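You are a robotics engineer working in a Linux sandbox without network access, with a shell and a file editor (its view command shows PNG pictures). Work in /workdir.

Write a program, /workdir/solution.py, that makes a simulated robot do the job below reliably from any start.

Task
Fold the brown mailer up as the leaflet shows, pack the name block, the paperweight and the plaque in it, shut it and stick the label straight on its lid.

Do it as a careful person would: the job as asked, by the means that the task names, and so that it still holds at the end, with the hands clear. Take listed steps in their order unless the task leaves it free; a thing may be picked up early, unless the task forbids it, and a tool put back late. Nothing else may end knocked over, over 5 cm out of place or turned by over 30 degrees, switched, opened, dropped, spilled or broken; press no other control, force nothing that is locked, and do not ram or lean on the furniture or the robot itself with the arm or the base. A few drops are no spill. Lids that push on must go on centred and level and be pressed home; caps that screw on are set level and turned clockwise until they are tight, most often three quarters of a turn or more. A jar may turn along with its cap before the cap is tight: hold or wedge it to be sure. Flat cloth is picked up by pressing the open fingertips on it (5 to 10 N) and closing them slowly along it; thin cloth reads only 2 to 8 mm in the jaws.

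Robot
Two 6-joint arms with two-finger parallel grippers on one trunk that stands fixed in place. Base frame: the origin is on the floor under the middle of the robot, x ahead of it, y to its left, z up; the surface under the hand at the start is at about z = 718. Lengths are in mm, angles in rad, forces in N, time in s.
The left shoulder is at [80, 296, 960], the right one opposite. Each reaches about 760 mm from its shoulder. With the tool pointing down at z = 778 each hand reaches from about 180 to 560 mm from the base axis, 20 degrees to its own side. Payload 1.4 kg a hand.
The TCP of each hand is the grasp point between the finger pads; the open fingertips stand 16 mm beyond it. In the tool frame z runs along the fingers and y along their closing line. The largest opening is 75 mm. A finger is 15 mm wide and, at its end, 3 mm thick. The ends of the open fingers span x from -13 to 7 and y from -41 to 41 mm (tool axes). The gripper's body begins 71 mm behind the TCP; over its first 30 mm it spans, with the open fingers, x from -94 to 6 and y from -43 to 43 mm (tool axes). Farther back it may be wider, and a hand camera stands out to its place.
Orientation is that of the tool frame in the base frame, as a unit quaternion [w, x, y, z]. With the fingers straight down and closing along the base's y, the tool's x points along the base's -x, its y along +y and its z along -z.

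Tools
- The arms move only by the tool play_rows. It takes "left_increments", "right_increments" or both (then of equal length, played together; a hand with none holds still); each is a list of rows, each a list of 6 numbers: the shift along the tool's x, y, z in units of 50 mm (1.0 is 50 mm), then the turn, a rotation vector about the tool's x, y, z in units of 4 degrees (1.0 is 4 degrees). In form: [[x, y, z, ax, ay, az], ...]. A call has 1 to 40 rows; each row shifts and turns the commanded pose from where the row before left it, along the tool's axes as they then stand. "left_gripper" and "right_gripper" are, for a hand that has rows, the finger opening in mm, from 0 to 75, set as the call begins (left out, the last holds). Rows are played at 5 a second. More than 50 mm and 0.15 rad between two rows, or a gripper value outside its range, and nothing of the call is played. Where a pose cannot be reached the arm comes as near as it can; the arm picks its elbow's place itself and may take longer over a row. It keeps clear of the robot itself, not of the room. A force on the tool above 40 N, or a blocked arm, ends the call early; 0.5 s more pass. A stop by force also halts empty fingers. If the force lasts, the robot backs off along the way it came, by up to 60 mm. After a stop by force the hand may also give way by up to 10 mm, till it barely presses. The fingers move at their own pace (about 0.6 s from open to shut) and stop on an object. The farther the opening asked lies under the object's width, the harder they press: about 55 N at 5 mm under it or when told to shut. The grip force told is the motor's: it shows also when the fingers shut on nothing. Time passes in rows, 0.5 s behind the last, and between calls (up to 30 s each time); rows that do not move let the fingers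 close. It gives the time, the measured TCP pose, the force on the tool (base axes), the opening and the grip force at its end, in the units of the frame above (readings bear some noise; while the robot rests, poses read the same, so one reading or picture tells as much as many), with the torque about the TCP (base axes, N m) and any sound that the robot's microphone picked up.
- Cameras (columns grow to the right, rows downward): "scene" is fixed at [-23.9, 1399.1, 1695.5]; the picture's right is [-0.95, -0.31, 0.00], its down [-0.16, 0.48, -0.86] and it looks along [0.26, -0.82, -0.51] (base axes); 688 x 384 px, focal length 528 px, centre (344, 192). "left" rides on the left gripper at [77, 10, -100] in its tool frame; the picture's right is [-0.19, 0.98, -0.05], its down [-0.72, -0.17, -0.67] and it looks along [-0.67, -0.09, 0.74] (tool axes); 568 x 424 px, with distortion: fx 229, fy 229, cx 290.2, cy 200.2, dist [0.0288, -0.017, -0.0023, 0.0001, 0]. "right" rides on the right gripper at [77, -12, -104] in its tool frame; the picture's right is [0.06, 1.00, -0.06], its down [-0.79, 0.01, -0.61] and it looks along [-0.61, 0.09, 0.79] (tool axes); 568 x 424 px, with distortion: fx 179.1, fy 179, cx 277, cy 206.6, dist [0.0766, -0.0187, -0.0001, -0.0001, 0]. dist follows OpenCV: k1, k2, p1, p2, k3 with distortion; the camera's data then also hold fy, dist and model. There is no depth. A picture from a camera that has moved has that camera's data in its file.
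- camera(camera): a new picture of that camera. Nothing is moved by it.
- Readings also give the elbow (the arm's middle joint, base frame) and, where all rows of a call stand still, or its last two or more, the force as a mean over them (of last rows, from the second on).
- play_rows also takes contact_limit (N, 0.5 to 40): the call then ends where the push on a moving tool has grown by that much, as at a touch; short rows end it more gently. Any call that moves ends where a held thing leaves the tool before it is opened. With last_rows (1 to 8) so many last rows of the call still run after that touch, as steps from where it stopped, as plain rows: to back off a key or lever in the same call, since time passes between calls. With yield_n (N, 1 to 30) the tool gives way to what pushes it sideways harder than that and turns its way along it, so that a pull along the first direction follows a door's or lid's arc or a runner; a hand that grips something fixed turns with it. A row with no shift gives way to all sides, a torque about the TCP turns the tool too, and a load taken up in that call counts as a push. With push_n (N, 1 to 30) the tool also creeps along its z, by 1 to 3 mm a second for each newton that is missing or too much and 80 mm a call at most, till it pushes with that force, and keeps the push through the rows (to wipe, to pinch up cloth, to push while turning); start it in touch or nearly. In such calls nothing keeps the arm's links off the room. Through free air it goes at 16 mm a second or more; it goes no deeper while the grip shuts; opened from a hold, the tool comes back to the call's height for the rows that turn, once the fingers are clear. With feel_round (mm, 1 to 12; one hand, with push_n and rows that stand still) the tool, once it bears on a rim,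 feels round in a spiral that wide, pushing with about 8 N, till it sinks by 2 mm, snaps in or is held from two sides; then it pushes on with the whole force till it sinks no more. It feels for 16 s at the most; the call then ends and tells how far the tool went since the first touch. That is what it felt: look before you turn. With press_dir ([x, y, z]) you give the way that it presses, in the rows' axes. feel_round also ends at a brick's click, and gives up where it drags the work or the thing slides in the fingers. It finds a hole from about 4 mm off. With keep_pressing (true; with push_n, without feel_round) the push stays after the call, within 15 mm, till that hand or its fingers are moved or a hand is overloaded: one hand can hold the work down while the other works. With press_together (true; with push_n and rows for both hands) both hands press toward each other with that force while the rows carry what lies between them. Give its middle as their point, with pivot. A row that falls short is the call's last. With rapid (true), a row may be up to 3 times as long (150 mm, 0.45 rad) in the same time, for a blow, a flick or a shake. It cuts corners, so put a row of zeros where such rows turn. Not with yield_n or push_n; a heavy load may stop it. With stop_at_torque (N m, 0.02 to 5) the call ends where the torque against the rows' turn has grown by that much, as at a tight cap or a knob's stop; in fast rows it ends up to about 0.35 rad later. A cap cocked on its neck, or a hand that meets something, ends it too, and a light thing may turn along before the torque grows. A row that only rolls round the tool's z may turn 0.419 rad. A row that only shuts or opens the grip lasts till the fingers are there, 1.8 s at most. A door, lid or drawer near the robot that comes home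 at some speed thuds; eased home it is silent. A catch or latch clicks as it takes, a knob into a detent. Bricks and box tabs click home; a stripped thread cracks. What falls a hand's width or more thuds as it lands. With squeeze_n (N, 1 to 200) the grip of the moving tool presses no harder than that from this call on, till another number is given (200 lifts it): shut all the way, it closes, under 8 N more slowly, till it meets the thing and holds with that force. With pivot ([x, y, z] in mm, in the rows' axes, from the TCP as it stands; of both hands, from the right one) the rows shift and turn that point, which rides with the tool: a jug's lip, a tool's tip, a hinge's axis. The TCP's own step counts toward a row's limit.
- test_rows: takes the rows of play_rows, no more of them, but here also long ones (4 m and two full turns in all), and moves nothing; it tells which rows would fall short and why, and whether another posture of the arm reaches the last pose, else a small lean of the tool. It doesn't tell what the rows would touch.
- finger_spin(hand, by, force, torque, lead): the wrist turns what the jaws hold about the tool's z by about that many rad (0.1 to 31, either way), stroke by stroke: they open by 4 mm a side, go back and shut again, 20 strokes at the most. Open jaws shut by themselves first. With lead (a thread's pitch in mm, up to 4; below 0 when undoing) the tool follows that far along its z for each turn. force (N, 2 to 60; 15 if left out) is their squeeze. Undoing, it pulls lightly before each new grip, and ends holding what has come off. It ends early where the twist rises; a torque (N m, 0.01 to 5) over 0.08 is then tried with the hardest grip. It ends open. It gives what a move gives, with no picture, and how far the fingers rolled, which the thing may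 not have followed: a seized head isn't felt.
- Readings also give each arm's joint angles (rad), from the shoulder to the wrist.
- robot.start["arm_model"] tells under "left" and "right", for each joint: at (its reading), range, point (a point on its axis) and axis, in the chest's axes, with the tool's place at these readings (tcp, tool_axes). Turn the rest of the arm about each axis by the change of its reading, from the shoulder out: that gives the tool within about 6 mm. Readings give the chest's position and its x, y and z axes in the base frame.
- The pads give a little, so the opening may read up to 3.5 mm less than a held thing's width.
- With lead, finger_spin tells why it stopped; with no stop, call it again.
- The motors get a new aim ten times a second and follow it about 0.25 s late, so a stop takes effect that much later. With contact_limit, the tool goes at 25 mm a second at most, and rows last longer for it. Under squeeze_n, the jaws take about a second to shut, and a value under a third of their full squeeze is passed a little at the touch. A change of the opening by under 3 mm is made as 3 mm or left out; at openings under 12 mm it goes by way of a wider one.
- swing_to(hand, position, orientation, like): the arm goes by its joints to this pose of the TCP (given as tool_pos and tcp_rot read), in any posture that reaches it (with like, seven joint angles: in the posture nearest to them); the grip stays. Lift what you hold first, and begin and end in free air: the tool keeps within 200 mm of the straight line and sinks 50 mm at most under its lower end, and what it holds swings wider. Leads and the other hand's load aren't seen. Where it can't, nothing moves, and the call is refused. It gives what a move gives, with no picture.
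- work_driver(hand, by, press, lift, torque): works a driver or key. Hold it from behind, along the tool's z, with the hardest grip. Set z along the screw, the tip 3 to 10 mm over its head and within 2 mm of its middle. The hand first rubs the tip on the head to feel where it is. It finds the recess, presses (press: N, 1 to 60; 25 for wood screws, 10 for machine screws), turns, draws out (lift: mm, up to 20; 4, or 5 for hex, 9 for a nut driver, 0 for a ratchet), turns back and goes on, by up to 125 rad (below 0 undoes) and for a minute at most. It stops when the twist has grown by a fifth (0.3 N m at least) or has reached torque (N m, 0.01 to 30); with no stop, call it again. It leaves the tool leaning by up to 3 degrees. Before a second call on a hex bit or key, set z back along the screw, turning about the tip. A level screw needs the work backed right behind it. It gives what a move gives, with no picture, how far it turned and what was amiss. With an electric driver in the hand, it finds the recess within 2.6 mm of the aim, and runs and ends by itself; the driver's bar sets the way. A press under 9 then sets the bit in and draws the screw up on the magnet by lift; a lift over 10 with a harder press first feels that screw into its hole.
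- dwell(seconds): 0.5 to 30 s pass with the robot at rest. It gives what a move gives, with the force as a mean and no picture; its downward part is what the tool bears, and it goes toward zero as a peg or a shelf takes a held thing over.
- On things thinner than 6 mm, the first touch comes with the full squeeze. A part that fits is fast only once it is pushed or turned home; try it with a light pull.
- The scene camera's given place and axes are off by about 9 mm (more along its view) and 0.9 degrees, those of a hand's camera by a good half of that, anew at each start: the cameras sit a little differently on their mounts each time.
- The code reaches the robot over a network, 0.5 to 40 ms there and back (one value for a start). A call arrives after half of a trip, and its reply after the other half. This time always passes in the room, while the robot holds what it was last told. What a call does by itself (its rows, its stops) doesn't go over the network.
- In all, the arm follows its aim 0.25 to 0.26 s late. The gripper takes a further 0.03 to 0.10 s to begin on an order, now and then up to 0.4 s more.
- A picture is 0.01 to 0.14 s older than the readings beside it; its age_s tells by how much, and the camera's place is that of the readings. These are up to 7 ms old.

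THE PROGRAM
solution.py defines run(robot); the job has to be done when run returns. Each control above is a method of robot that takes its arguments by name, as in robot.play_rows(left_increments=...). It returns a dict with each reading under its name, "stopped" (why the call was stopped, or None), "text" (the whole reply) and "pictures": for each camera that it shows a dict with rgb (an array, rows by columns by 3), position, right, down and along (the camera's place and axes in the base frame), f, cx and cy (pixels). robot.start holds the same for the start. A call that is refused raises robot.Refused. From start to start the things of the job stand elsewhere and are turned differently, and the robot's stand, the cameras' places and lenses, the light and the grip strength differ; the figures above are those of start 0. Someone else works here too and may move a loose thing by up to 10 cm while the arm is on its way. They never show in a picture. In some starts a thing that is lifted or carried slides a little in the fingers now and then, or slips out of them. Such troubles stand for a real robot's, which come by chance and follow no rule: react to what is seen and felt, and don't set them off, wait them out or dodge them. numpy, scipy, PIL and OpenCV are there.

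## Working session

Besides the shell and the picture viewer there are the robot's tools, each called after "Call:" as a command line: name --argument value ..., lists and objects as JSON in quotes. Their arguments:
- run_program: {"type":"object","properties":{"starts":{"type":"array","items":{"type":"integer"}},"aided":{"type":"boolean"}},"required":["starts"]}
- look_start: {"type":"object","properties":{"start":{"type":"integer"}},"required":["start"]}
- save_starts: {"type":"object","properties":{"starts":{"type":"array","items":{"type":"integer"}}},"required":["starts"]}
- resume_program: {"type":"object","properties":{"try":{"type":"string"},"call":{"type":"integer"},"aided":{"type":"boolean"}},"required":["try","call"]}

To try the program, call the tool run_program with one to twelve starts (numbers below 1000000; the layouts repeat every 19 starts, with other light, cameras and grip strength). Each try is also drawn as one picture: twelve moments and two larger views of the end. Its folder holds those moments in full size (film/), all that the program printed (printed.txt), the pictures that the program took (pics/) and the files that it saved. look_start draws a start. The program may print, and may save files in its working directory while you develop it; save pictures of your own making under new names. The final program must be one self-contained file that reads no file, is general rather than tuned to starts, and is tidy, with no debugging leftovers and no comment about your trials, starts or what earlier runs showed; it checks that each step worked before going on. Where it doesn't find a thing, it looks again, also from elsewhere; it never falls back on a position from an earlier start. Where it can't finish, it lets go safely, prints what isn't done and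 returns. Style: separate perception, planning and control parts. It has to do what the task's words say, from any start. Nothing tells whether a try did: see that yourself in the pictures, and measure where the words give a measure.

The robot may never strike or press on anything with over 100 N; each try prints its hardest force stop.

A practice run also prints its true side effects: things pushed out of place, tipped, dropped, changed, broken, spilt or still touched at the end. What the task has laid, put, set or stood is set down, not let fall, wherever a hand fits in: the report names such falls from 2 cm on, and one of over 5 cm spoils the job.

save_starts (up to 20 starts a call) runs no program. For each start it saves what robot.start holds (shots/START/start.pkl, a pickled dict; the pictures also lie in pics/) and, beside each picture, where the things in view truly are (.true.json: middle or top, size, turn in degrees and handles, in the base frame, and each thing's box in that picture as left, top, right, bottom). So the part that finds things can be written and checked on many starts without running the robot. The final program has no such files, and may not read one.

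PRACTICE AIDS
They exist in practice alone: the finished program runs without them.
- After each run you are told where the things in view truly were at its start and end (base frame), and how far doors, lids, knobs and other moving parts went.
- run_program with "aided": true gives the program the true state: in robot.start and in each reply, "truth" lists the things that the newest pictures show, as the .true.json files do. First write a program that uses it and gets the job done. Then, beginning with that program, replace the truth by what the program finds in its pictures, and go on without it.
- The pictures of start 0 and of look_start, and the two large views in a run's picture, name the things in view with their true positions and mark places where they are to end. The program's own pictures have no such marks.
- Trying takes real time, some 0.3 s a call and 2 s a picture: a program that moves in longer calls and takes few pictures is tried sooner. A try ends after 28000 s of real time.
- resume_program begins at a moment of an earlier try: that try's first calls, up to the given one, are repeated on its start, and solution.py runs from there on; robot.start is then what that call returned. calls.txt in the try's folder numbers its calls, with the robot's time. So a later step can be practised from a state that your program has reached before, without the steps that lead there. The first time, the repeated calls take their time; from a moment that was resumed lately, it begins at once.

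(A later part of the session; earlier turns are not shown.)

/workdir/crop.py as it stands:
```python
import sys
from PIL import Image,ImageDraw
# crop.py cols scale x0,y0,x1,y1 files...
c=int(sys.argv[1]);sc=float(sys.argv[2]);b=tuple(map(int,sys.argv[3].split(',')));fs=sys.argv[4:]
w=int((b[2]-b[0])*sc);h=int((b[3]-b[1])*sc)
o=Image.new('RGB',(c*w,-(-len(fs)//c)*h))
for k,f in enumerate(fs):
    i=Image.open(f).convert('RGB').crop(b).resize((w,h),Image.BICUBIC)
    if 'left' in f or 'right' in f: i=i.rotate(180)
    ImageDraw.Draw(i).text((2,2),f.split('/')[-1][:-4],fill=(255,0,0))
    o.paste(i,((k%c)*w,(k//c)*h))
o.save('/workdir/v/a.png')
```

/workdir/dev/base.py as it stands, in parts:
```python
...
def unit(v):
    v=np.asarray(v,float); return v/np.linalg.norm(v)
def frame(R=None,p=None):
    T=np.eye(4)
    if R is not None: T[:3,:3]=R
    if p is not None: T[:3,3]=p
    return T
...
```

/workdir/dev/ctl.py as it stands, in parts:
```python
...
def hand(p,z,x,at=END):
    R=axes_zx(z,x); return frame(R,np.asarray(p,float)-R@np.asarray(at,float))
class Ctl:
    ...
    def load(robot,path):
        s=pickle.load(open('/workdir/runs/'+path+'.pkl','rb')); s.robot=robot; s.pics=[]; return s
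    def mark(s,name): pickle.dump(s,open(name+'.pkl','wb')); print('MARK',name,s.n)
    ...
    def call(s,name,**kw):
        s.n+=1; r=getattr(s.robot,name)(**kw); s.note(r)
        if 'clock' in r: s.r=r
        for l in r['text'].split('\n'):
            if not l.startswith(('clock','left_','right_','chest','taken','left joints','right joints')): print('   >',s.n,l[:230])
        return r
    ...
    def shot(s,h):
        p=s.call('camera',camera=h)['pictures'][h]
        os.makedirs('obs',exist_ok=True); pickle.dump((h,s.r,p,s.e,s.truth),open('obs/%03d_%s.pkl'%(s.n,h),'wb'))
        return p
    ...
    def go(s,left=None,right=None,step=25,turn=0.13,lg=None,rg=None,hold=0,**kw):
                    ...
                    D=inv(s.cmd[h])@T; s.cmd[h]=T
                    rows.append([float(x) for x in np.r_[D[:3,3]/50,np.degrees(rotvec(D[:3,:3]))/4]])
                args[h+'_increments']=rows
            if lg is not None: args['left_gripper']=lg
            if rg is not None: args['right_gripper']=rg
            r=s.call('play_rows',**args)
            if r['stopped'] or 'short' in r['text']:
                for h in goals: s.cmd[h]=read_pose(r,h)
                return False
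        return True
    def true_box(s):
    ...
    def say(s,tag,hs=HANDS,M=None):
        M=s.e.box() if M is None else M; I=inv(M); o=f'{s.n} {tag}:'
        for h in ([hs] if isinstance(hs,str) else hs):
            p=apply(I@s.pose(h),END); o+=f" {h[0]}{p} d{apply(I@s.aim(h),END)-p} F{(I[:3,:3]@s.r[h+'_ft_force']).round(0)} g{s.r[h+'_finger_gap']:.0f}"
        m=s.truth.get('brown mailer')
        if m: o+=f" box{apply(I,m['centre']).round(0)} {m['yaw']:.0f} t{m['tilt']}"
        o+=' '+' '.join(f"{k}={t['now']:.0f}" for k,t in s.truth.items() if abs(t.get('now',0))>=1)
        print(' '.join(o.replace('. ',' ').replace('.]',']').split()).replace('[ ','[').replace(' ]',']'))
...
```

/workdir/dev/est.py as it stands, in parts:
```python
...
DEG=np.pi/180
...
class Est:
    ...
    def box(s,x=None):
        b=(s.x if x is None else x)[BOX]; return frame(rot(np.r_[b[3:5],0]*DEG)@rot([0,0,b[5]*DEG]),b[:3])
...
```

```bash
cd /workdir; cat > solution.py <<'E'
import sys; sys.path.insert(0,'/workdir/dev')
from ctl import *
def run(robot):
    c=Ctl.load(robot,'006_start0/a'); M=c.e.box()
    R=lambda p:M@hand(p,[-.4,-0.15,-1],[1,-.3,0])
    L=lambda y,z:M@hand([-35,y,z],[0,.15,-1],[-1,0,0])
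    c.go(right=R([0,0,20]));c.go(right=[R([-25,45,20]),R([-25,45,-6])],step=15)
    c.go(left=[L(-116,50),L(-116,10),L(-115,2),L(-114,-1)]); c.say('at'); c.shot('left')
    c.go(left=L(-102,-1.5),step=4); c.say('push','left')
    def arc(t):
        pre=np.interp(t,[0,20,50],[8,6,0]); a=t*DEG
        if t<=50: return L(-53.5-54*np.cos(a)-3+pre,54*np.sin(a)-1)
        if t<=90: return L(-53.5-54*np.cos(a)-4,41)
        return L(-53.5-41*np.cos(a)-4,41*np.sin(a)-2*np.cos(a))
    c.go(left=[arc(t) for t in range(5,61,5)]); c.say('60','left'); c.shot('left')
    for top in (60,90,110,130,150):
        c.go(left=[arc(t) for t in range(60,top+1,10)]); c.say('at%d'%top,'left')
        if top==90:
            c.call('dwell',seconds=10); c.say('held','left')
        c.go(left=[arc(t) for t in range(top,59,-15)]+[L(-100,22),L(-115,15)]); c.say('off',[]); c.call('dwell',seconds=10); c.say('10s',[]); c.shot('left')
        c.go(left=[L(-115,5),L(-104,5),L(-100,20)],step=8)
    c.shot('scene');c.mark('a')
E
```

```text
(no output)
```

Call:
resume_program --try "006_start0" --call 41 --aided true

```text
start 0: the program ran to its end; ended at 137 s after 34 calls; force stops 0; side effects: prize box is still touched; picture: runs/008_start0/film.png
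truly, at the start (base frame, mm): brown mailer middle [348.0, 55.0, 719.0], turned -104.0 degrees; name block middle [280.0, 279.0, 727.0], turned -32.0 degrees; brown mailer inside top [352.0, 54.0, 721.0], turned -104.0 degrees; paperweight middle [506.0, 215.0, 726.0], turned 172.0 degrees; plaque middle [595.0, 267.0, 726.0], turned -151.0 degrees; label middle [557.0, -175.0, 793.0], turned -118.0 degrees; brown mailer left front ear middle [298.0, 179.0, 719.0], turned to -0.0 degrees (shut 90.0, open 0.0); brown mailer left inner wall middle [392.0, 226.0, 719.0], turned to 0.0 degrees (shut 90.0, open 0.0); brown mailer left wall top middle [385.0, 197.0, 719.0], turned to 0.0 degrees (shut 90.0, open 0.0); brown mailer left outer wall middle [377.0, 167.0, 719.0], turned to -0.0 degrees (shut 90.0, open 0.0); brown mailer right front ear middle [244.0, -30.0, 719.0], turned to -0.0 degrees (shut 90.0, open 0.0); brown mailer right outer wall middle [319.0, -58.0, 719.0], turned to -0.0 degrees (shut 90.0, open 0.0); brown mailer right wall top middle [312.0, -88.0, 719.0], turned to 0.0 degrees (shut 90.0, open 0.0); brown mailer right inner wall middle [304.0, -117.0, 719.0], turned to 0.0 degrees (shut 90.0, open 0.0); brown mailer front wall middle [270.0, 75.0, 719.0], turned to 0.0 degrees (shut 90.0, open 0.0); brown mailer right back ear middle [398.0, -70.0, 719.0], turned to 0.0 degrees (shut 90.0, open 0.0)
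truly, at the end (base frame, mm): brown mailer middle [348.0, 56.0, 719.0], turned -104.0 degrees; name block middle [280.0, 279.0, 727.0], turned -32.0 degrees; brown mailer inside top [352.0, 55.0, 721.0], turned -104.0 degrees; paperweight middle [506.0, 215.0, 726.0], turned 172.0 degrees; plaque middle [595.0, 267.0, 726.0], turned -151.0 degrees; label middle [557.0, -175.0, 793.0], turned -118.0 degrees; brown mailer back wall middle [427.0, 35.0, 719.0], turned to 0.0 degrees (shut 90.0, open 0.0); brown mailer front wall middle [270.0, 76.0, 719.0], turned to -0.0 degrees (shut 90.0, open 0.0); brown mailer left front ear middle [298.0, 180.0, 719.0], turned to 0.0 degrees (shut 90.0, open 0.0); brown mailer left back ear middle [452.0, 141.0, 719.0], turned to 0.0 degrees (shut 90.0, open 0.0); brown mailer left outer wall middle [377.0, 168.0, 719.0], turned to 0.0 degrees (shut 90.0, open 0.0); brown mailer lid middle [504.0, 16.0, 719.0], turned to -0.0 degrees (shut 90.0, open 0.0); brown mailer right back ear middle [398.0, -69.0, 719.0], turned to 0.0 degrees (shut 90.0, open 0.0); brown mailer left wall top middle [385.0, 198.0, 719.0], turned to -0.0 degrees (shut 90.0, open 0.0); brown mailer left lid wing middle [528.0, 109.0, 719.0], turned to 0.0 degrees (shut 90.0, open 0.0); brown mailer right outer wall middle [319.0, -57.0, 719.0], turned to 0.0 degrees (shut 90.0, open 0.0)
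truly, parts that move: brown mailer left front ear turns from 90 (shut) to 0 (open) degrees: -0 at the start, -0 to -0 on the way, 0 at the end; brown mailer left inner wall turns from 90 (shut) to 0 (open) degrees: 0 at the start, 0 to 0 on the way, 0 at the end; brown mailer left wall top turns from 90 (shut) to 0 (open) degrees: 0 at the start, 0 to 0 on the way, -0 at the end; brown mailer left outer wall turns from 90 (shut) to 0 (open) degrees: -0 at the start, -0 to -0 on the way, 0 at the end; brown mailer right front ear turns from 90 (shut) to 0 (open) degrees: -0 at the start, -0 to -0 on the way, -0 at the end; brown mailer right outer wall turns from 90 (shut) to 0 (open) degrees: -0 at the start, -0 to -0 on the way, 0 at the end; brown mailer right wall top turns from 90 (shut) to 0 (open) degrees: 0 at the start, 0 to 0 on the way, 0 at the end; brown mailer right inner wall turns from 90 (shut) to 0 (open) degrees: 0 at the start, 0 to 0 on the way, 0 at the end
44 at: l[-35.1 -116.1 -0.3] d[0.1 2.1 -0.7] F[0 -1 6] g0 r[-25 42.7 1.8] d[-0 2.3 -8] F[0 1 10] g0 box[0 -0 0] -104 t0
46 push: l[-36 -115.5 -0.6] d[1.3 13.6 -1] F[2 -7 11] g0 box[0 -0 0] -104 t0
47 60: l[-33.2 -84.4 40.1] d[-1.9 -0.1 0.9] F[-1 -2 2] g0 box[0 -0 0] -104 t0
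49 at60: l[-33.4 -84.2 39.9] d[-1.6 -0.3 1.1] F[-1 -1 1] g0 box[0 -0 0] -104 t0
50 off: box[0 -0 0] -104 t0
51 10s: box[0 -0 0] -104 t0
54 at90: l[-34.4 -57 41] d[-0.6 -0.5 -0.1] F[-1 -2 1] g0 box[0 -0 0] -104 t0
55 held: l[-34.4 -57 41.1] d[-0.6 -0.5 -0.2] F[-1 -2 -0] g0 box[0 -0 0] -104 t0
56 off: box[0 -0 0] -104 t0
57 10s: box[0 -0 0] -104 t0
60 at110: l[-34.9 -43.8 39] d[-0.1 0.4 0.2] F[-2 -2 2] g0 box[0 -0 0] -104 t0
61 off: box[0 -0 0] -104 t0
62 10s: box[0 -0 0] -104 t0
65 at130: l[-37.2 -30.7 32.2] d[2.2 -0.5 0.5] F[-1 -2 1] g0 box[0 -0 0] -104 t0
66 off: box[0 -0 0] -104 t0
67 10s: box[0 -0 0] -104 t0
   > 70 left hand out of reach, approached as far as the arm can: row 11 (row 11: the arm would meet the other arm; short by 7.0 mm and 0.0 rad)
70 at150: l[-37.1 -27.8 27.8] d[0 0 0] F[-1 -3 1] g0 box[0 -0 0] -104 t0
   > 71 left hand out of reach, approached as far as the arm can: row 1 (row 1: the arm would meet the other arm; short by 9.0 mm and 0.017 rad)
71 off: box[0 -0 0] -104 t0
72 10s: box[0 -0 0] -104 t0
MARK a 75
```

```bash
cd /workdir; python3 - <<'E'
s=open('solution.py').read()
s=s.replace("[L(-116,50),L(-116,10),L(-115,2),L(-114,-1)]","[L(-113,50),L(-113,10),L(-112,2),L(-112,-.5)]")
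s=s.replace("c.go(left=L(-102,-1.5),step=4); c.say('push','left')","""for y,z in ((-103,-.5),(-103,.5),(-103,1.5),(-103,2.5),(-103,4)):
        c.go(left=L(y,z),step=4); c.say('push','left')""")
s=s.replace("R([-25,45,20]),R([-25,45,-6])","R([-15,80,20]),R([-15,80,-6])").replace("    for top","    if c.truth['front']['now']<20: return\n    for top")
open('solution.py','w').write(s)
E
```

```text
(no output)
```

Call:
resume_program --try "006_start0" --call 41 --aided true

```text
start 0: the program ran to its end; ended at 50 s after 11 calls; force stops 0; side effects: prize box back is still touched; picture: runs/009_start0/film.png
truly, at the start (base frame, mm): brown mailer middle [348.0, 55.0, 719.0], turned -104.0 degrees; name block middle [280.0, 279.0, 727.0], turned -32.0 degrees; brown mailer inside top [352.0, 54.0, 721.0], turned -104.0 degrees; paperweight middle [506.0, 215.0, 726.0], turned 172.0 degrees; plaque middle [595.0, 267.0, 726.0], turned -151.0 degrees; label middle [557.0, -175.0, 793.0], turned -118.0 degrees; brown mailer left front ear middle [298.0, 179.0, 719.0], turned to -0.0 degrees (shut 90.0, open 0.0); brown mailer left inner wall middle [392.0, 226.0, 719.0], turned to 0.0 degrees (shut 90.0, open 0.0); brown mailer left wall top middle [385.0, 197.0, 719.0], turned to 0.0 degrees (shut 90.0, open 0.0); brown mailer left outer wall middle [377.0, 167.0, 719.0], turned to -0.0 degrees (shut 90.0, open 0.0); brown mailer right front ear middle [244.0, -30.0, 719.0], turned to -0.0 degrees (shut 90.0, open 0.0); brown mailer right outer wall middle [319.0, -58.0, 719.0], turned to -0.0 degrees (shut 90.0, open 0.0); brown mailer right wall top middle [312.0, -88.0, 719.0], turned to 0.0 degrees (shut 90.0, open 0.0); brown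 mailer right inner wall middle [304.0, -117.0, 719.0], turned to 0.0 degrees (shut 90.0, open 0.0); brown mailer front wall middle [270.0, 75.0, 719.0], turned to 0.0 degrees (shut 90.0, open 0.0); brown mailer right back ear middle [398.0, -70.0, 719.0], turned to 0.0 degrees (shut 90.0, open 0.0)
truly, at the end (base frame, mm): brown mailer middle [348.0, 55.0, 719.0], turned -104.0 degrees; name block middle [280.0, 279.0, 727.0], turned -32.0 degrees; brown mailer inside top [352.0, 54.0, 721.0], turned -104.0 degrees; paperweight middle [506.0, 215.0, 726.0], turned 172.0 degrees; plaque middle [595.0, 267.0, 726.0], turned -151.0 degrees; label middle [557.0, -175.0, 793.0], turned -118.0 degrees; brown mailer back wall middle [427.0, 35.0, 719.0], turned to 0.0 degrees (shut 90.0, open 0.0); brown mailer front wall middle [270.0, 75.0, 719.0], turned to 0.0 degrees (shut 90.0, open 0.0); brown mailer lid middle [504.0, 15.0, 719.0], turned to 0.1 degrees (shut 90.0, open 0.0); brown mailer left front ear middle [298.0, 180.0, 719.0], turned to 0.0 degrees (shut 90.0, open 0.0); brown mailer left back ear middle [452.0, 140.0, 719.0], turned to 0.0 degrees (shut 90.0, open 0.0); brown mailer right back ear middle [398.0, -70.0, 719.0], turned to 0.0 degrees (shut 90.0, open 0.0); brown mailer left lid wing middle [528.0, 109.0, 719.0], turned to 0.0 degrees (shut 90.0, open 0.0); brown mailer right lid wing middle [480.0, -79.0, 719.0], turned to 0.0 degrees (shut 90.0, open 0.0); brown mailer left outer wall middle [377.0, 167.0, 719.0], turned to 0.0 degrees (shut 90.0, open 0.0); brown mailer right outer wall middle [319.0, -57.0, 719.0], turned to 0.0 degrees (shut 90.0, open 0.0)
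truly, parts that move: brown mailer left front ear turns from 90 (shut) to 0 (open) degrees: -0 at the start, -0 to -0 on the way, 0 at the end; brown mailer left inner wall turns from 90 (shut) to 0 (open) degrees: 0 at the start, 0 to 0 on the way, 0 at the end; brown mailer left wall top turns from 90 (shut) to 0 (open) degrees: 0 at the start, 0 to 0 on the way, -0 at the end; brown mailer left outer wall turns from 90 (shut) to 0 (open) degrees: -0 at the start, -0 to -0 on the way, 0 at the end; brown mailer right front ear turns from 90 (shut) to 0 (open) degrees: -0 at the start, -0 to -0 on the way, 0 at the end; brown mailer right outer wall turns from 90 (shut) to 0 (open) degrees: -0 at the start, -0 to -0 on the way, 0 at the end; brown mailer right wall top turns from 90 (shut) to 0 (open) degrees: 0 at the start, 0 to 0 on the way, 0 at the end; brown mailer right inner wall turns from 90 (shut) to 0 (open) degrees: 0 at the start, 0 to 0 on the way, 0 at the end
44 at: l[-34.5 -113.5 -0.2] d[-0.5 1.5 -0.3] F[-0 -1 4] g0 r[-15.3 78.5 1.7] d[0.3 1.4 -7.8] F[4 -2 11] g0 box[0 -0 0] -104 t0
46 push: l[-36.2 -111.6 -0.4] d[1.4 8.7 -0.1] F[0 -6 6] g0 box[0 -0 0] -104 t0
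47 push: l[-35.3 -107.7 0.3] d[0.4 4.7 0.2] F[-0 -1 1] g0 box[0 -0 0] -104 t0
48 push: l[-36.3 -107.1 0.9] d[1.4 4.2 0.6] F[0 -1 -3] g0 box[0 -0 0] -104 t0
49 push: l[-36.4 -107 1.3] d[1.5 4.1 1.2] F[1 -2 -2] g0 box[0 -0 0] -104 t0
50 push: l[-36.5 -107.2 2.3] d[1.6 4.2 1.7] F[1 -0 -3] g0 box[0 -0 0] -104 t0
51 60: l[-33.4 -84.4 40.8] d[-1.6 -0.1 0.2] F[-1 -2 1] g0 box[0 -0 0] -104 t0
```

```bash
cd /workdir; python3 - <<'E'
s=open('solution.py').read()
s=s.replace("((-103,-.5),(-103,.5),(-103,1.5),(-103,2.5),(-103,4))","((-100,0),(-88,0),(-88,2),(-88,4),(-88,8))").replace("[8,6,0]","[22,18,2]").replace("    def arc","    c.shot('left')\n    def arc")
open('solution.py','w').write(s)
E
```

```text
(no output)
```

Call:
resume_program --try "006_start0" --call 41 --aided true

```text
start 0: the program ran to its end; ended at 51 s after 12 calls; force stops 0; side effects: prize box back is still touched; picture: runs/010_start0/film.png
truly, at the start (base frame, mm): brown mailer middle [348.0, 55.0, 719.0], turned -104.0 degrees; name block middle [280.0, 279.0, 727.0], turned -32.0 degrees; brown mailer inside top [352.0, 54.0, 721.0], turned -104.0 degrees; paperweight middle [506.0, 215.0, 726.0], turned 172.0 degrees; plaque middle [595.0, 267.0, 726.0], turned -151.0 degrees; label middle [557.0, -175.0, 793.0], turned -118.0 degrees; brown mailer left front ear middle [298.0, 179.0, 719.0], turned to -0.0 degrees (shut 90.0, open 0.0); brown mailer left inner wall middle [392.0, 226.0, 719.0], turned to 0.0 degrees (shut 90.0, open 0.0); brown mailer left wall top middle [385.0, 197.0, 719.0], turned to 0.0 degrees (shut 90.0, open 0.0); brown mailer left outer wall middle [377.0, 167.0, 719.0], turned to -0.0 degrees (shut 90.0, open 0.0); brown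 mailer right front ear middle [244.0, -30.0, 719.0], turned to -0.0 degrees (shut 90.0, open 0.0); brown mailer right outer wall middle [319.0, -58.0, 719.0], turned to -0.0 degrees (shut 90.0, open 0.0); brown mailer right wall top middle [312.0, -88.0, 719.0], turned to 0.0 degrees (shut 90.0, open 0.0); brown mailer right inner wall middle [304.0, -117.0, 719.0], turned to 0.0 degrees (shut 90.0, open 0.0); brown mailer front wall middle [270.0, 75.0, 719.0], turned to 0.0 degrees (shut 90.0, open 0.0); brown mailer right back ear middle [398.0, -70.0, 719.0], turned to 0.0 degrees (shut 90.0, open 0.0)
truly, at the end (base frame, mm): brown mailer middle [349.0, 56.0, 719.0], turned -105.0 degrees; name block middle [280.0, 279.0, 727.0], turned -32.0 degrees; brown mailer inside top [353.0, 55.0, 721.0], turned -105.0 degrees; paperweight middle [506.0, 215.0, 726.0], turned 172.0 degrees; plaque middle [595.0, 267.0, 726.0], turned -151.0 degrees; label middle [557.0, -175.0, 793.0], turned -118.0 degrees; brown mailer back wall middle [428.0, 35.0, 719.0], turned to 0.1 degrees (shut 90.0, open 0.0); brown mailer front wall middle [271.0, 76.0, 720.0], turned to 1.1 degrees (shut 90.0, open 0.0); brown mailer lid middle [505.0, 15.0, 719.0], turned to 0.1 degrees (shut 90.0, open 0.0); brown mailer left front ear middle [300.0, 181.0, 720.0], turned to -0.0 degrees (shut 90.0, open 0.0); brown mailer left back ear middle [454.0, 140.0, 719.0], turned to 0.0 degrees (shut 90.0, open 0.0); brown mailer right back ear middle [399.0, -69.0, 719.0], turned to 0.0 degrees (shut 90.0, open 0.0); brown mailer left lid wing middle [530.0, 109.0, 719.0], turned to 0.0 degrees (shut 90.0, open 0.0); brown mailer right lid wing middle [481.0, -79.0, 719.0], turned to 0.0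 degrees (shut 90.0, open 0.0); brown mailer left outer wall middle [379.0, 168.0, 719.0], turned to 0.3 degrees (shut 90.0, open 0.0); brown mailer right front ear middle [245.0, -29.0, 720.0], turned to -0.0 degrees (shut 90.0, open 0.0)
truly, parts that move: brown mailer left front ear turns from 90 (shut) to 0 (open) degrees: -0 at the start, -0 to -0 on the way, -0 at the end; brown mailer left inner wall turns from 90 (shut) to 0 (open) degrees: 0 at the start, 0 to 0 on the way, 0 at the end; brown mailer left wall top turns from 90 (shut) to 0 (open) degrees: 0 at the start, 0 to 0 on the way, -0 at the end; brown mailer left outer wall turns from 90 (shut) to 0 (open) degrees: -0 at the start, -0 to 0.3 on the way, 0.3 at the end; brown mailer right front ear turns from 90 (shut) to 0 (open) degrees: -0 at the start, -0 to -0 on the way, -0 at the end; brown mailer right outer wall turns from 90 (shut) to 0 (open) degrees: -0 at the start, -0 to 0.2 on the way, 0.2 at the end; brown mailer right wall top turns from 90 (shut) to 0 (open) degrees: 0 at the start, 0 to 0 on the way, 0 at the end; brown mailer right inner wall turns from 90 (shut) to 0 (open) degrees: 0 at the start, 0 to 0 on the way, 0 at the end
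44 at: l[-34.5 -113.1 -0.2] d[-0.5 1.1 -0.3] F[-0 -2 6] g0 r[-15.4 78.8 1.8] d[0.3 1.1 -7.9] F[4 -2 10] g0 box[0 -0 0] -104 t0
46 push: l[-36.5 -107.3 -0.1] d[1.7 7.4 0] F[-0 -4 1] g0 box[0 -0 0] -104 t0
47 push: l[-37.2 -106.5 -0.4] d[2.5 18.7 0.3] F[3 -7 8] g0 box[0 -0 0] -104 t0
48 push: l[-37.6 -105.4 0.1] d[3 17.7 1.9] F[-0 -5 1] g0 box[-1 1 0] -105 t0
49 push: l[-37.6 -105.2 0.5] d[3 17.5 3.5] F[0 -5 -2] g0 box[-1 1 0] -105 t0
50 push: l[-38.1 -105.1 4] d[3.5 17.4 4] F[0 -4 -4] g0 box[-1 1 1] -105 t1 back=1
52 60: l[-32.9 -85.8 40.1] d[-2.1 1.3 0.9] F[-1 -1 1] g0 box[-1 1 0] -105 t0 front=1
```

```bash
cd /workdir; cat > solution.py <<'E'
import sys; sys.path.insert(0,'/workdir/dev')
from ctl import *
def about(p,axis,deg):
    R=rot(unit(axis)*deg*DEG); return frame(R,np.asarray(p)-R@p)
def run(robot):
    c=Ctl.load(robot,'006_start0/a'); M=c.e.box()
    R=lambda p:M@hand(p,[-.7,0,-1],[1,0,0])
    c.go(right=R([0,0,40]));c.go(right=R([140,-70,50]))
    L=lambda y,z:hand([-35,y,z],[0,.035,-1],[-1,0,0],[1,-34,16])
    c.go(left=[M@L(-111,50),M@L(-111,10),M@L(-111,3)],lg=68); c.say('at','left'); c.shot('left')
    c.go(left=M@L(-111,-9),step=4); c.say('down','left')
    c.go(lg=0,squeeze_n=8,hold=6); c.say('sq','left'); print(c.r['left_gripper_force']); c.shot('left')
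    for t in (5,10,20,30,45):
        c.go(left=M@frame(p=[0,0,-8])@about([0,-53.5,0],[-1,0,0],t)@L(-109.5,-1.5),turn=.04); c.say('t%d'%t,'left')
    c.shot('left'); c.shot('right');c.mark('a')
    c.go(lg=75,hold=3); c.say('open','left'); c.call('dwell',seconds=10); c.say('10s',[])
E
```

```text
(no output)
```

Call:
resume_program --try "006_start0" --call 41 --aided true

```text
start 0: the program ran to its end; ended at 71 s after 16 calls; force stops 0; side effects: prize box is still touched; picture: runs/011_start0/film.png
truly, at the start (base frame, mm): brown mailer middle [348.0, 55.0, 719.0], turned -104.0 degrees; name block middle [280.0, 279.0, 727.0], turned -32.0 degrees; brown mailer inside top [352.0, 54.0, 721.0], turned -104.0 degrees; paperweight middle [506.0, 215.0, 726.0], turned 172.0 degrees; plaque middle [595.0, 267.0, 726.0], turned -151.0 degrees; label middle [557.0, -175.0, 793.0], turned -118.0 degrees; brown mailer left front ear middle [298.0, 179.0, 719.0], turned to -0.0 degrees (shut 90.0, open 0.0); brown mailer left inner wall middle [392.0, 226.0, 719.0], turned to 0.0 degrees (shut 90.0, open 0.0); brown mailer left wall top middle [385.0, 197.0, 719.0], turned to 0.0 degrees (shut 90.0, open 0.0); brown mailer left outer wall middle [377.0, 167.0, 719.0], turned to -0.0 degrees (shut 90.0, open 0.0); brown mailer right front ear middle [244.0, -30.0, 719.0], turned to -0.0 degrees (shut 90.0, open 0.0); brown mailer right outer wall middle [319.0, -58.0, 719.0], turned to -0.0 degrees (shut 90.0, open 0.0); brown mailer right wall top middle [312.0, -88.0, 719.0], turned to 0.0 degrees (shut 90.0, open 0.0); brown mailer right inner wall middle [304.0, -117.0, 719.0], turned to 0.0 degrees (shut 90.0, open 0.0); brown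 mailer front wall middle [270.0, 75.0, 719.0], turned to 0.0 degrees (shut 90.0, open 0.0); brown mailer right back ear middle [398.0, -70.0, 719.0], turned to 0.0 degrees (shut 90.0, open 0.0)
truly, at the end (base frame, mm): brown mailer middle [334.0, 62.0, 719.0], turned -104.0 degrees; name block middle [280.0, 279.0, 727.0], turned -32.0 degrees; brown mailer inside top [338.0, 61.0, 721.0], turned -104.0 degrees; paperweight middle [506.0, 215.0, 726.0], turned 172.0 degrees; plaque middle [595.0, 267.0, 726.0], turned -151.0 degrees; label middle [557.0, -175.0, 793.0], turned -118.0 degrees; brown mailer front wall middle [256.0, 82.0, 719.0], turned to 0.1 degrees (shut 90.0, open 0.0); brown mailer right front ear middle [231.0, -23.0, 719.0], turned to 0.0 degrees (shut 90.0, open 0.0); brown mailer right wall top middle [298.0, -80.0, 719.0], turned to -0.0 degrees (shut 90.0, open 0.0); brown mailer right inner wall middle [291.0, -110.0, 719.0], turned to -0.0 degrees (shut 90.0, open 0.0); brown mailer left front ear middle [284.0, 187.0, 719.0], turned to 0.0 degrees (shut 90.0, open 0.0); brown mailer right outer wall middle [306.0, -50.0, 719.0], turned to 0.0 degrees (shut 90.0, open 0.0); brown mailer left outer wall middle [363.0, 175.0, 719.0], turned to 0.0 degrees (shut 90.0, open 0.0); brown mailer left wall top middle [371.0, 204.0, 719.0], turned to -0.0 degrees (shut 90.0, open 0.0); brown mailer back wall middle [413.0, 42.0, 719.0], turned to 0.0 degrees (shut 90.0, open 0.0); brown mailer right back ear middle [385.0, -62.0, 719.0], turned to 0.0 degrees (shut 90.0, open 0.0)
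truly, parts that move: brown mailer left front ear turns from 90 (shut) to 0 (open) degrees: -0 at the start, -0 to -0 on the way, 0 at the end; brown mailer left inner wall turns from 90 (shut) to 0 (open) degrees: 0 at the start, 0 to 0 on the way, -0 at the end; brown mailer left wall top turns from 90 (shut) to 0 (open) degrees: 0 at the start, 0 to 0 on the way, -0 at the end; brown mailer left outer wall turns from 90 (shut) to 0 (open) degrees: -0 at the start, -0 to -0 on the way, 0 at the end; brown mailer right front ear turns from 90 (shut) to 0 (open) degrees: -0 at the start, -0 to -0 on the way, 0 at the end; brown mailer right outer wall turns from 90 (shut) to 0 (open) degrees: -0 at the start, -0 to -0 on the way, 0 at the end; brown mailer right wall top turns from 90 (shut) to 0 (open) degrees: 0 at the start, 0 to 0 on the way, -0 at the end; brown mailer right inner wall turns from 90 (shut) to 0 (open) degrees: 0 at the start, 0 to 0 on the way, -0 at the end
44 at: l[-34.8 -78.4 3.5] d[-0.2 1.4 0.7] F[0 -0 2] g68 box[0 -0 0] -104 t0
46 down: l[-36.3 -78.9 -0.4] d[1.3 1.7 -7.6] F[4 -7 27] g68 box[0 -0 0] -104 t0
47 sq: l[-36 -76 -0.7] d[1 -1.3 -7.4] F[4 -4 24] g61 box[0 -0 0] -104 t0
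6.2
49 t5: l[-36.3 -75.8 2.3] d[1.3 0.2 -8.9] F[5 -5 25] g61 box[0 -0 0] -104 t0 front=6
50 t10: l[-37 -76.5 4.2] d[2 1.1 -8.9] F[5 -4 26] g61 box[0 -0 0] -104 t0 front=12
51 t20: l[-36.8 -72.7 8] d[1.8 -1.8 -8.8] F[4 1 19] g50 box[0 -0 0] -104 t0
52 t30: l[-36.9 -67.9 7.3] d[1.8 -5 -4.6] F[1 2 11] g24 box[-2 -8 0] -104 t0
53 t45: l[-35.5 -68 6.7] d[0.5 -1.3 0.7] F[-1 -3 2] g0 box[-4 -14 0] -104 t0
MARK a 55
56 open: l[-35.6 -88 28.6] d[0.9 18.6 -21.8] F[1 -1 13] g73 box[-3 -15 0] -104 t0
57 10s: box[-3 -15 0] -104 t0
```

```bash
cd /workdir; cat >> dev/ctl.py <<'E'
def about(p,axis,deg):
    R=rot(unit(axis)*deg*DEG); return frame(R,np.asarray(p)-R@p)
E
cat > solution.py <<'E'
import sys; sys.path.insert(0,'/workdir/dev')
from ctl import *
def run(robot):
    c=Ctl.load(robot,'006_start0/a'); M=c.e.box()
    R=lambda p:M@hand(p,[-.7,0,-1],[1,0,0])
    c.go(right=R([0,0,40]));c.go(right=M@hand([90,-95,40],[-1,0,-.9],[0,-1,0]),rg=75)
    L=lambda y,z:hand([-35,y,z],[0,.05,-1],[-1,0,0],[1,-34,16])
    c.go(left=[M@L(-111,50),M@L(-111,10),M@L(-111,3)],lg=68); c.say('at','left'); c.shot('left')
    c.go(left=M@L(-111,-9),step=4); c.say('down','left')
    c.go(lg=0,squeeze_n=16,hold=6); c.say('sq','left'); print(c.r['left_gripper_force']); c.shot('left')
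    for t in (5,10,15,20,25,30,40,50):
        c.go(left=M@frame(p=[0,0,-8])@about([0,-53.5,0],[-1,0,0],t)@L(-109.5,-1.5),turn=.05); c.say('t%d'%t,'left'); print(c.r['left_ft_torque'],c.r['left_finger_gap'])
        if t in(10,15,20,30,50): c.shot('left')
    c.mark('a')
    c.go(lg=75,hold=3); c.say('open','left'); c.call('dwell',seconds=10); c.say('10s',[])
E
```

```text
(no output)
```

Call:
resume_program --try "006_start0" --call 41 --aided true

```text
start 0: the program ran to its end; ended at 70 s after 22 calls; force stops 0; side effects: none; picture: runs/012_start0/film.png
truly, at the start (base frame, mm): brown mailer middle [348.0, 55.0, 719.0], turned -104.0 degrees; name block middle [280.0, 279.0, 727.0], turned -32.0 degrees; brown mailer inside top [352.0, 54.0, 721.0], turned -104.0 degrees; paperweight middle [506.0, 215.0, 726.0], turned 172.0 degrees; plaque middle [595.0, 267.0, 726.0], turned -151.0 degrees; label middle [557.0, -175.0, 793.0], turned -118.0 degrees; brown mailer left front ear middle [298.0, 179.0, 719.0], turned to -0.0 degrees (shut 90.0, open 0.0); brown mailer left inner wall middle [392.0, 226.0, 719.0], turned to 0.0 degrees (shut 90.0, open 0.0); brown mailer left wall top middle [385.0, 197.0, 719.0], turned to 0.0 degrees (shut 90.0, open 0.0); brown mailer left outer wall middle [377.0, 167.0, 719.0], turned to -0.0 degrees (shut 90.0, open 0.0); brown mailer right front ear middle [244.0, -30.0, 719.0], turned to -0.0 degrees (shut 90.0, open 0.0); brown mailer right outer wall middle [319.0, -58.0, 719.0], turned to -0.0 degrees (shut 90.0, open 0.0); brown mailer right wall top middle [312.0, -88.0, 719.0], turned to 0.0 degrees (shut 90.0, open 0.0); brown mailer right inner wall middle [304.0, -117.0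, 719.0], turned to 0.0 degrees (shut 90.0, open 0.0); brown mailer front wall middle [270.0, 75.0, 719.0], turned to 0.0 degrees (shut 90.0, open 0.0); brown mailer right back ear middle [398.0, -70.0, 719.0], turned to 0.0 degrees (shut 90.0, open 0.0)
truly, at the end (base frame, mm): brown mailer middle [348.0, 55.0, 719.0], turned -104.0 degrees; name block middle [280.0, 279.0, 727.0], turned -32.0 degrees; brown mailer inside top [352.0, 54.0, 721.0], turned -104.0 degrees; paperweight middle [506.0, 215.0, 726.0], turned 172.0 degrees; plaque middle [595.0, 267.0, 726.0], turned -151.0 degrees; label middle [557.0, -175.0, 793.0], turned -118.0 degrees; brown mailer front wall middle [270.0, 75.0, 719.0], turned to 0.0 degrees (shut 90.0, open 0.0); brown mailer right front ear middle [244.0, -30.0, 719.0], turned to 0.0 degrees (shut 90.0, open 0.0); brown mailer left front ear middle [298.0, 180.0, 719.0], turned to 0.0 degrees (shut 90.0, open 0.0); brown mailer right outer wall middle [319.0, -57.0, 719.0], turned to 0.0 degrees (shut 90.0, open 0.0); brown mailer right wall top middle [312.0, -87.0, 719.0], turned to -0.0 degrees (shut 90.0, open 0.0); brown mailer left outer wall middle [377.0, 167.0, 719.0], turned to 0.0 degrees (shut 90.0, open 0.0); brown mailer right inner wall middle [304.0, -117.0, 719.0], turned to -0.0 degrees (shut 90.0, open 0.0); brown mailer left wall top middle [385.0, 197.0, 719.0], turned to -0.0 degrees (shut 90.0, open 0.0); brown mailer right back ear middle [398.0, -70.0, 719.0], turned to 0.0 degrees (shut 90.0, open 0.0); brown mailer left inner wall middle [392.0, 227.0, 719.0], turned to 0.0 degrees (shut 90.0, open 0.0)
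truly, parts that move: brown mailer left front ear turns from 90 (shut) to 0 (open) degrees: -0 at the start, -0 to -0 on the way, 0 at the end; brown mailer left inner wall turns from 90 (shut) to 0 (open) degrees: 0 at the start, 0 to 0 on the way, 0 at the end; brown mailer left wall top turns from 90 (shut) to 0 (open) degrees: 0 at the start, 0 to 0 on the way, -0 at the end; brown mailer left outer wall turns from 90 (shut) to 0 (open) degrees: -0 at the start, -0 to -0 on the way, 0 at the end; brown mailer right front ear turns from 90 (shut) to 0 (open) degrees: -0 at the start, -0 to -0 on the way, 0 at the end; brown mailer right outer wall turns from 90 (shut) to 0 (open) degrees: -0 at the start, -0 to -0 on the way, 0 at the end; brown mailer right wall top turns from 90 (shut) to 0 (open) degrees: 0 at the start, 0 to 0 on the way, -0 at the end; brown mailer right inner wall turns from 90 (shut) to 0 (open) degrees: 0 at the start, 0 to 0 on the way, -0 at the end
   > 43 right hand out of reach, approached as far as the arm can: row 10 (row 10: the arm would meet the robot's body; short by 10.0 mm and 0.122 rad)
   > 44 left hand out of reach, approached as far as the arm can: row 16 (row 16: the arm would meet the other arm; short by 5.0 mm and 0.0 rad)
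44 at: l[-43.3 -79.3 10.5] d[-0 0 -0] F[-5 -1 6] g68 box[0 -0 0] -104 t0
   > 46 left hand out of reach, approached as far as the arm can: row 1 (row 1: the arm would meet the other arm; short by 3.0 mm and 0.0 rad)
46 down: l[-43.3 -79.4 10.3] d[0 -0 0] F[-5 -1 5] g68 box[0 -0 0] -104 t0
47 sq: l[-46.7 -74.7 10.2] d[3.3 -4.8 0.2] F[-10 1 3] g36 box[0 -0 0] -104 t0
11.6
   > 49 left hand out of reach, approached as far as the arm can: row 1 (row 1: the arm would meet the other arm; short by 9.0 mm and 0.052 rad)
49 t5: l[-46.7 -74.7 10.2] d[0 0 -0] F[-10 2 3] g36 box[0 -0 0] -104 t0
[-0.68, 0.33, 0.45] 35.5
   > 50 left hand out of reach, approached as far as the arm can: row 1 (row 1: the arm would meet the other arm; short by 4.0 mm and 0.035 rad)
50 t10: l[-46.7 -74.7 10.3] d[0 0 0] F[-9 1 3] g36 box[0 -0 0] -104 t0
[-0.71, 0.32, 0.42] 35.5
52 t15: l[-46.7 -74.7 10.3] d[11.3 -1.1 -11.8] F[-10 1 3] g36 box[0 -0 0] -104 t0
[-0.7, 0.34, 0.41] 35.5
54 t20: l[-46.8 -74.7 10.3] d[11.2 -0.8 -9.6] F[-9 0 4] g36 box[0 -0 0] -104 t0
[-0.68, 0.28, 0.41] 35.5
56 t25: l[-46.8 -74.7 10.3] d[11.1 -0.3 -7.4] F[-9 1 3] g36 box[0 -0 0] -104 t0
[-0.7, 0.28, 0.44] 35.5
57 t30: l[-46.8 -74.7 10.3] d[10.9 0.4 -5.2] F[-9 1 3] g36 box[0 -0 0] -104 t0
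[-0.71, 0.32, 0.44] 35.5
   > 59 left hand out of reach, approached as far as the arm can: row 1 (row 1: the arm would meet the other arm; short by 3.0 mm and 0.052 rad)
59 t40: l[-46.8 -74.7 10.3] d[0 0 0] F[-9 1 4] g36 box[0 -0 0] -104 t0
[-0.7, 0.3, 0.42] 35.5
   UNREACHABLE left 30.8 [0.67, 1.32, 0.99, 1.54, 1.29, -1.28]
   > 60 left hand out of reach, approached as far as the arm can: row 1 (row 1: the arm would meet the other arm; short by 2.0 mm and 0.052 rad)
60 t50: l[-46.8 -74.7 10.3] d[0 0 0] F[-10 1 3] g36 box[0 -0 0] -104 t0
[-0.7, 0.28, 0.43] 35.5
MARK a 61
62 open: l[-46.2 -77 9.5] d[-0.6 2.4 0.8] F[-4 2 1] g75 box[0 -0 0] -104 t0
63 10s: box[0 -0 0] -104 t0
```

```bash
cd /workdir; python3 crop.py 3 2.5 170,80,410,220 $(ls runs/012_start0/pics/*left.png | tail -6)
```

```text
(no output)
```

View /workdir/v/a.png

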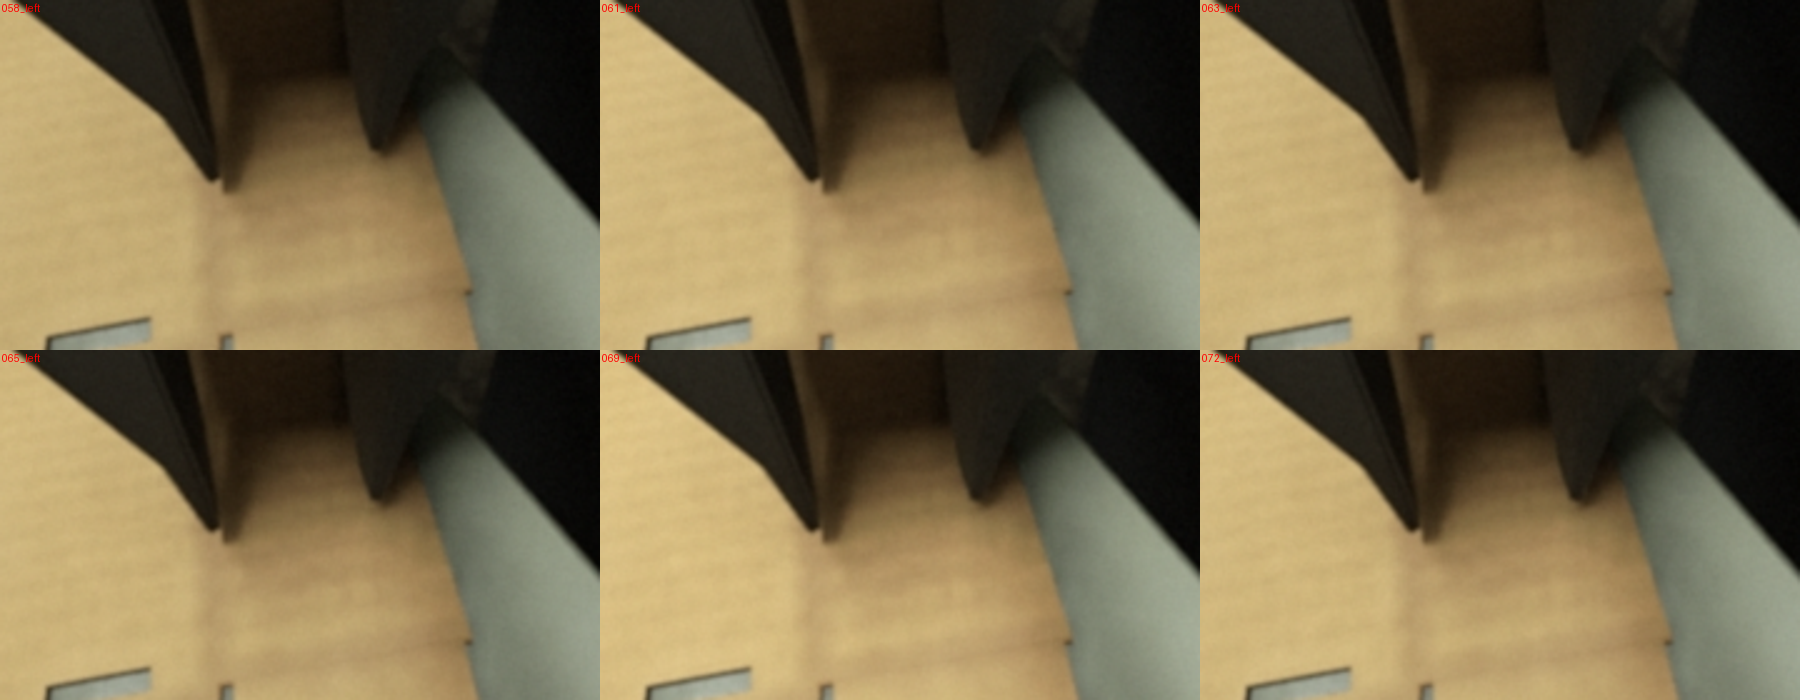

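```bash
cd /workdir; sed -i "s/c.go(right=M@hand(\[90,-95,40\],\[-1,0,-.9\],\[0,-1,0\]),rg=75)/c.go(right=R([170,-70,50]))/" solution.py; python3 - <<'E'
s=open('dev/ctl.py').read()
s=s.replace("""                return False
""","""                s.fails=getattr(s,'fails',0)+1
                if s.fails>2: raise RuntimeError('stopped')
                return False
""")
open('dev/ctl.py','w').write(s)
E
```

```text
(no output)
```

Call:
resume_program --try "006_start0" --call 41 --aided true

```text
start 0: the program ran to its end; ended at 73 s after 22 calls; force stops 0; side effects: prize box is still touched; picture: runs/013_start0/film.png
truly, at the start (base frame, mm): brown mailer middle [348.0, 55.0, 719.0], turned -104.0 degrees; name block middle [280.0, 279.0, 727.0], turned -32.0 degrees; brown mailer inside top [352.0, 54.0, 721.0], turned -104.0 degrees; paperweight middle [506.0, 215.0, 726.0], turned 172.0 degrees; plaque middle [595.0, 267.0, 726.0], turned -151.0 degrees; label middle [557.0, -175.0, 793.0], turned -118.0 degrees; brown mailer left front ear middle [298.0, 179.0, 719.0], turned to -0.0 degrees (shut 90.0, open 0.0); brown mailer left inner wall middle [392.0, 226.0, 719.0], turned to 0.0 degrees (shut 90.0, open 0.0); brown mailer left wall top middle [385.0, 197.0, 719.0], turned to 0.0 degrees (shut 90.0, open 0.0); brown mailer left outer wall middle [377.0, 167.0, 719.0], turned to -0.0 degrees (shut 90.0, open 0.0); brown mailer right front ear middle [244.0, -30.0, 719.0], turned to -0.0 degrees (shut 90.0, open 0.0); brown mailer right outer wall middle [319.0, -58.0, 719.0], turned to -0.0 degrees (shut 90.0, open 0.0); brown mailer right wall top middle [312.0, -88.0, 719.0], turned to 0.0 degrees (shut 90.0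, open 0.0); brown mailer right inner wall middle [304.0, -117.0, 719.0], turned to 0.0 degrees (shut 90.0, open 0.0); brown mailer front wall middle [270.0, 75.0, 719.0], turned to 0.0 degrees (shut 90.0, open 0.0); brown mailer right back ear middle [398.0, -70.0, 719.0], turned to 0.0 degrees (shut 90.0, open 0.0)
truly, at the end (base frame, mm): brown mailer middle [342.0, 58.0, 719.0], turned -104.0 degrees; name block middle [280.0, 279.0, 727.0], turned -32.0 degrees; brown mailer inside top [346.0, 57.0, 721.0], turned -104.0 degrees; paperweight middle [506.0, 215.0, 726.0], turned 172.0 degrees; plaque middle [595.0, 267.0, 726.0], turned -151.0 degrees; label middle [557.0, -175.0, 793.0], turned -118.0 degrees; brown mailer front wall middle [264.0, 77.0, 721.0], turned to 3.8 degrees (shut 90.0, open 0.0); brown mailer left front ear middle [291.0, 182.0, 721.0], turned to 0.0 degrees (shut 90.0, open 0.0); brown mailer right inner wall middle [300.0, -114.0, 719.0], turned to -0.0 degrees (shut 90.0, open 0.0); brown mailer right front ear middle [239.0, -28.0, 721.0], turned to 0.0 degrees (shut 90.0, open 0.0); brown mailer right wall top middle [307.0, -85.0, 719.0], turned to -0.0 degrees (shut 90.0, open 0.0); brown mailer right outer wall middle [314.0, -55.0, 719.0], turned to 0.1 degrees (shut 90.0, open 0.0); brown mailer left outer wall middle [370.0, 170.0, 719.0], turned to 0.1 degrees (shut 90.0, open 0.0); brown mailer left wall top middle [378.0, 200.0, 719.0], turned to -0.0 degrees (shut 90.0, open 0.0); brown mailer back wall middle [421.0, 38.0, 719.0], turned to -0.0 degrees (shut 90.0, open 0.0); brown mailer left inner wall middle [385.0, 230.0, 719.0], turned to -0.0 degrees (shut 90.0, open 0.0)
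truly, parts that move: brown mailer left front ear turns from 90 (shut) to 0 (open) degrees: -0 at the start, -0 to -0 on the way, 0 at the end; brown mailer left inner wall turns from 90 (shut) to 0 (open) degrees: 0 at the start, 0 to 0 on the way, -0 at the end; brown mailer left wall top turns from 90 (shut) to 0 (open) degrees: 0 at the start, 0 to 0 on the way, -0 at the end; brown mailer left outer wall turns from 90 (shut) to 0 (open) degrees: -0 at the start, -0 to 0.4 on the way, 0.1 at the end; brown mailer right front ear turns from 90 (shut) to 0 (open) degrees: -0 at the start, -0 to -0 on the way, 0 at the end; brown mailer right outer wall turns from 90 (shut) to 0 (open) degrees: -0 at the start, -0 to 0.2 on the way, 0.1 at the end; brown mailer right wall top turns from 90 (shut) to 0 (open) degrees: 0 at the start, 0 to 0 on the way, -0 at the end; brown mailer right inner wall turns from 90 (shut) to 0 (open) degrees: 0 at the start, 0 to 0 on the way, -0 at the end
44 at: l[-34.4 -78 3.9] d[-0.6 1 0.8] F[-0 -1 2] g68 box[0 -0 0] -104 t0
46 down: l[-35.8 -78.7 -0.5] d[0.8 1.5 -6.9] F[2 -4 25] g68 box[0 -0 0] -104 t0
47 sq: l[-36.2 -78.9 -0.6] d[1.2 1.6 -7] F[5 -4 26] g60 box[-0 -2 0] -104 t0
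13.2
49 t5: l[-36.2 -78.6 1.8] d[1.2 3 -7.9] F[4 -6 24] g60 box[-0 -2 0] -104 t0 front=6
[-0.31, -0.73, -0.15] 60.1
50 t10: l[-35.8 -78.1 4.8] d[0.9 2.8 -9] F[4 -5 22] g60 box[-0 -2 0] -104 t0 front=12
[-0.31, -0.77, -0.18] 60.1
52 t15: l[-36 -78.8 7.3] d[1.1 4 -9.6] F[3 -2 20] g57 box[-0 -2 0] -104 t0 front=17
[-0.42, -0.73, -0.23] 57.3
54 t20: l[-36.7 -79 8.1] d[1.9 4.8 -8.6] F[3 -0 16] g44 box[-0 -3 0] -105 t0 front=3
[-0.2, -0.28, -0.06] 43.7
56 t25: l[-36.5 -75.2 7.4] d[1.6 1.7 -6] F[2 1 9] g28 box[-0 -6 0] -105 t0 front=3
[-0.04, -0.11, 0.05] 27.7
57 t30: l[-36.5 -73.1 5.4] d[1.5 0.6 -2.3] F[1 -0 1] g9 box[-0 -10 0] -105 t0 front=4
[0.06, -0.02, -0.01] 8.6
59 t40: l[-34.7 -69.7 6.1] d[-0.3 -0.5 0.3] F[-1 -4 2] g1 box[-0 -10 0] -105 t0 front=4
[0.0, -0.08, 0.01] 0.8
   UNREACHABLE left 30.8 [0.67, 1.32, 0.99, 1.54, 1.29, -1.28]
   > 60 left hand out of reach, approached as far as the arm can: row 4 (row 4: joint 4 at its end (1 is at the shoulder); short by 3.0 mm and 0.052 rad)
60 t50: l[-35.4 -68.5 7.2] d[0 0 0] F[-2 -4 1] g1 box[-0 -10 0] -105 t0 front=4
[-0.01, -0.05, -0.01] 0.8
MARK a 61
62 open: l[-34.6 -85.5 28.4] d[-0.6 16.8 -21.7] F[-2 -12 17] g73 box[-1 -8 0] -104 t0 front=4
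63 10s: box[-1 -7 0] -104 t0 front=4
```

```bash
cd /workdir; python3 crop.py 3 2 170,80,410,220 $(ls runs/013_start0/pics/*left.png | tail -6)
```

```text
(no output)
```

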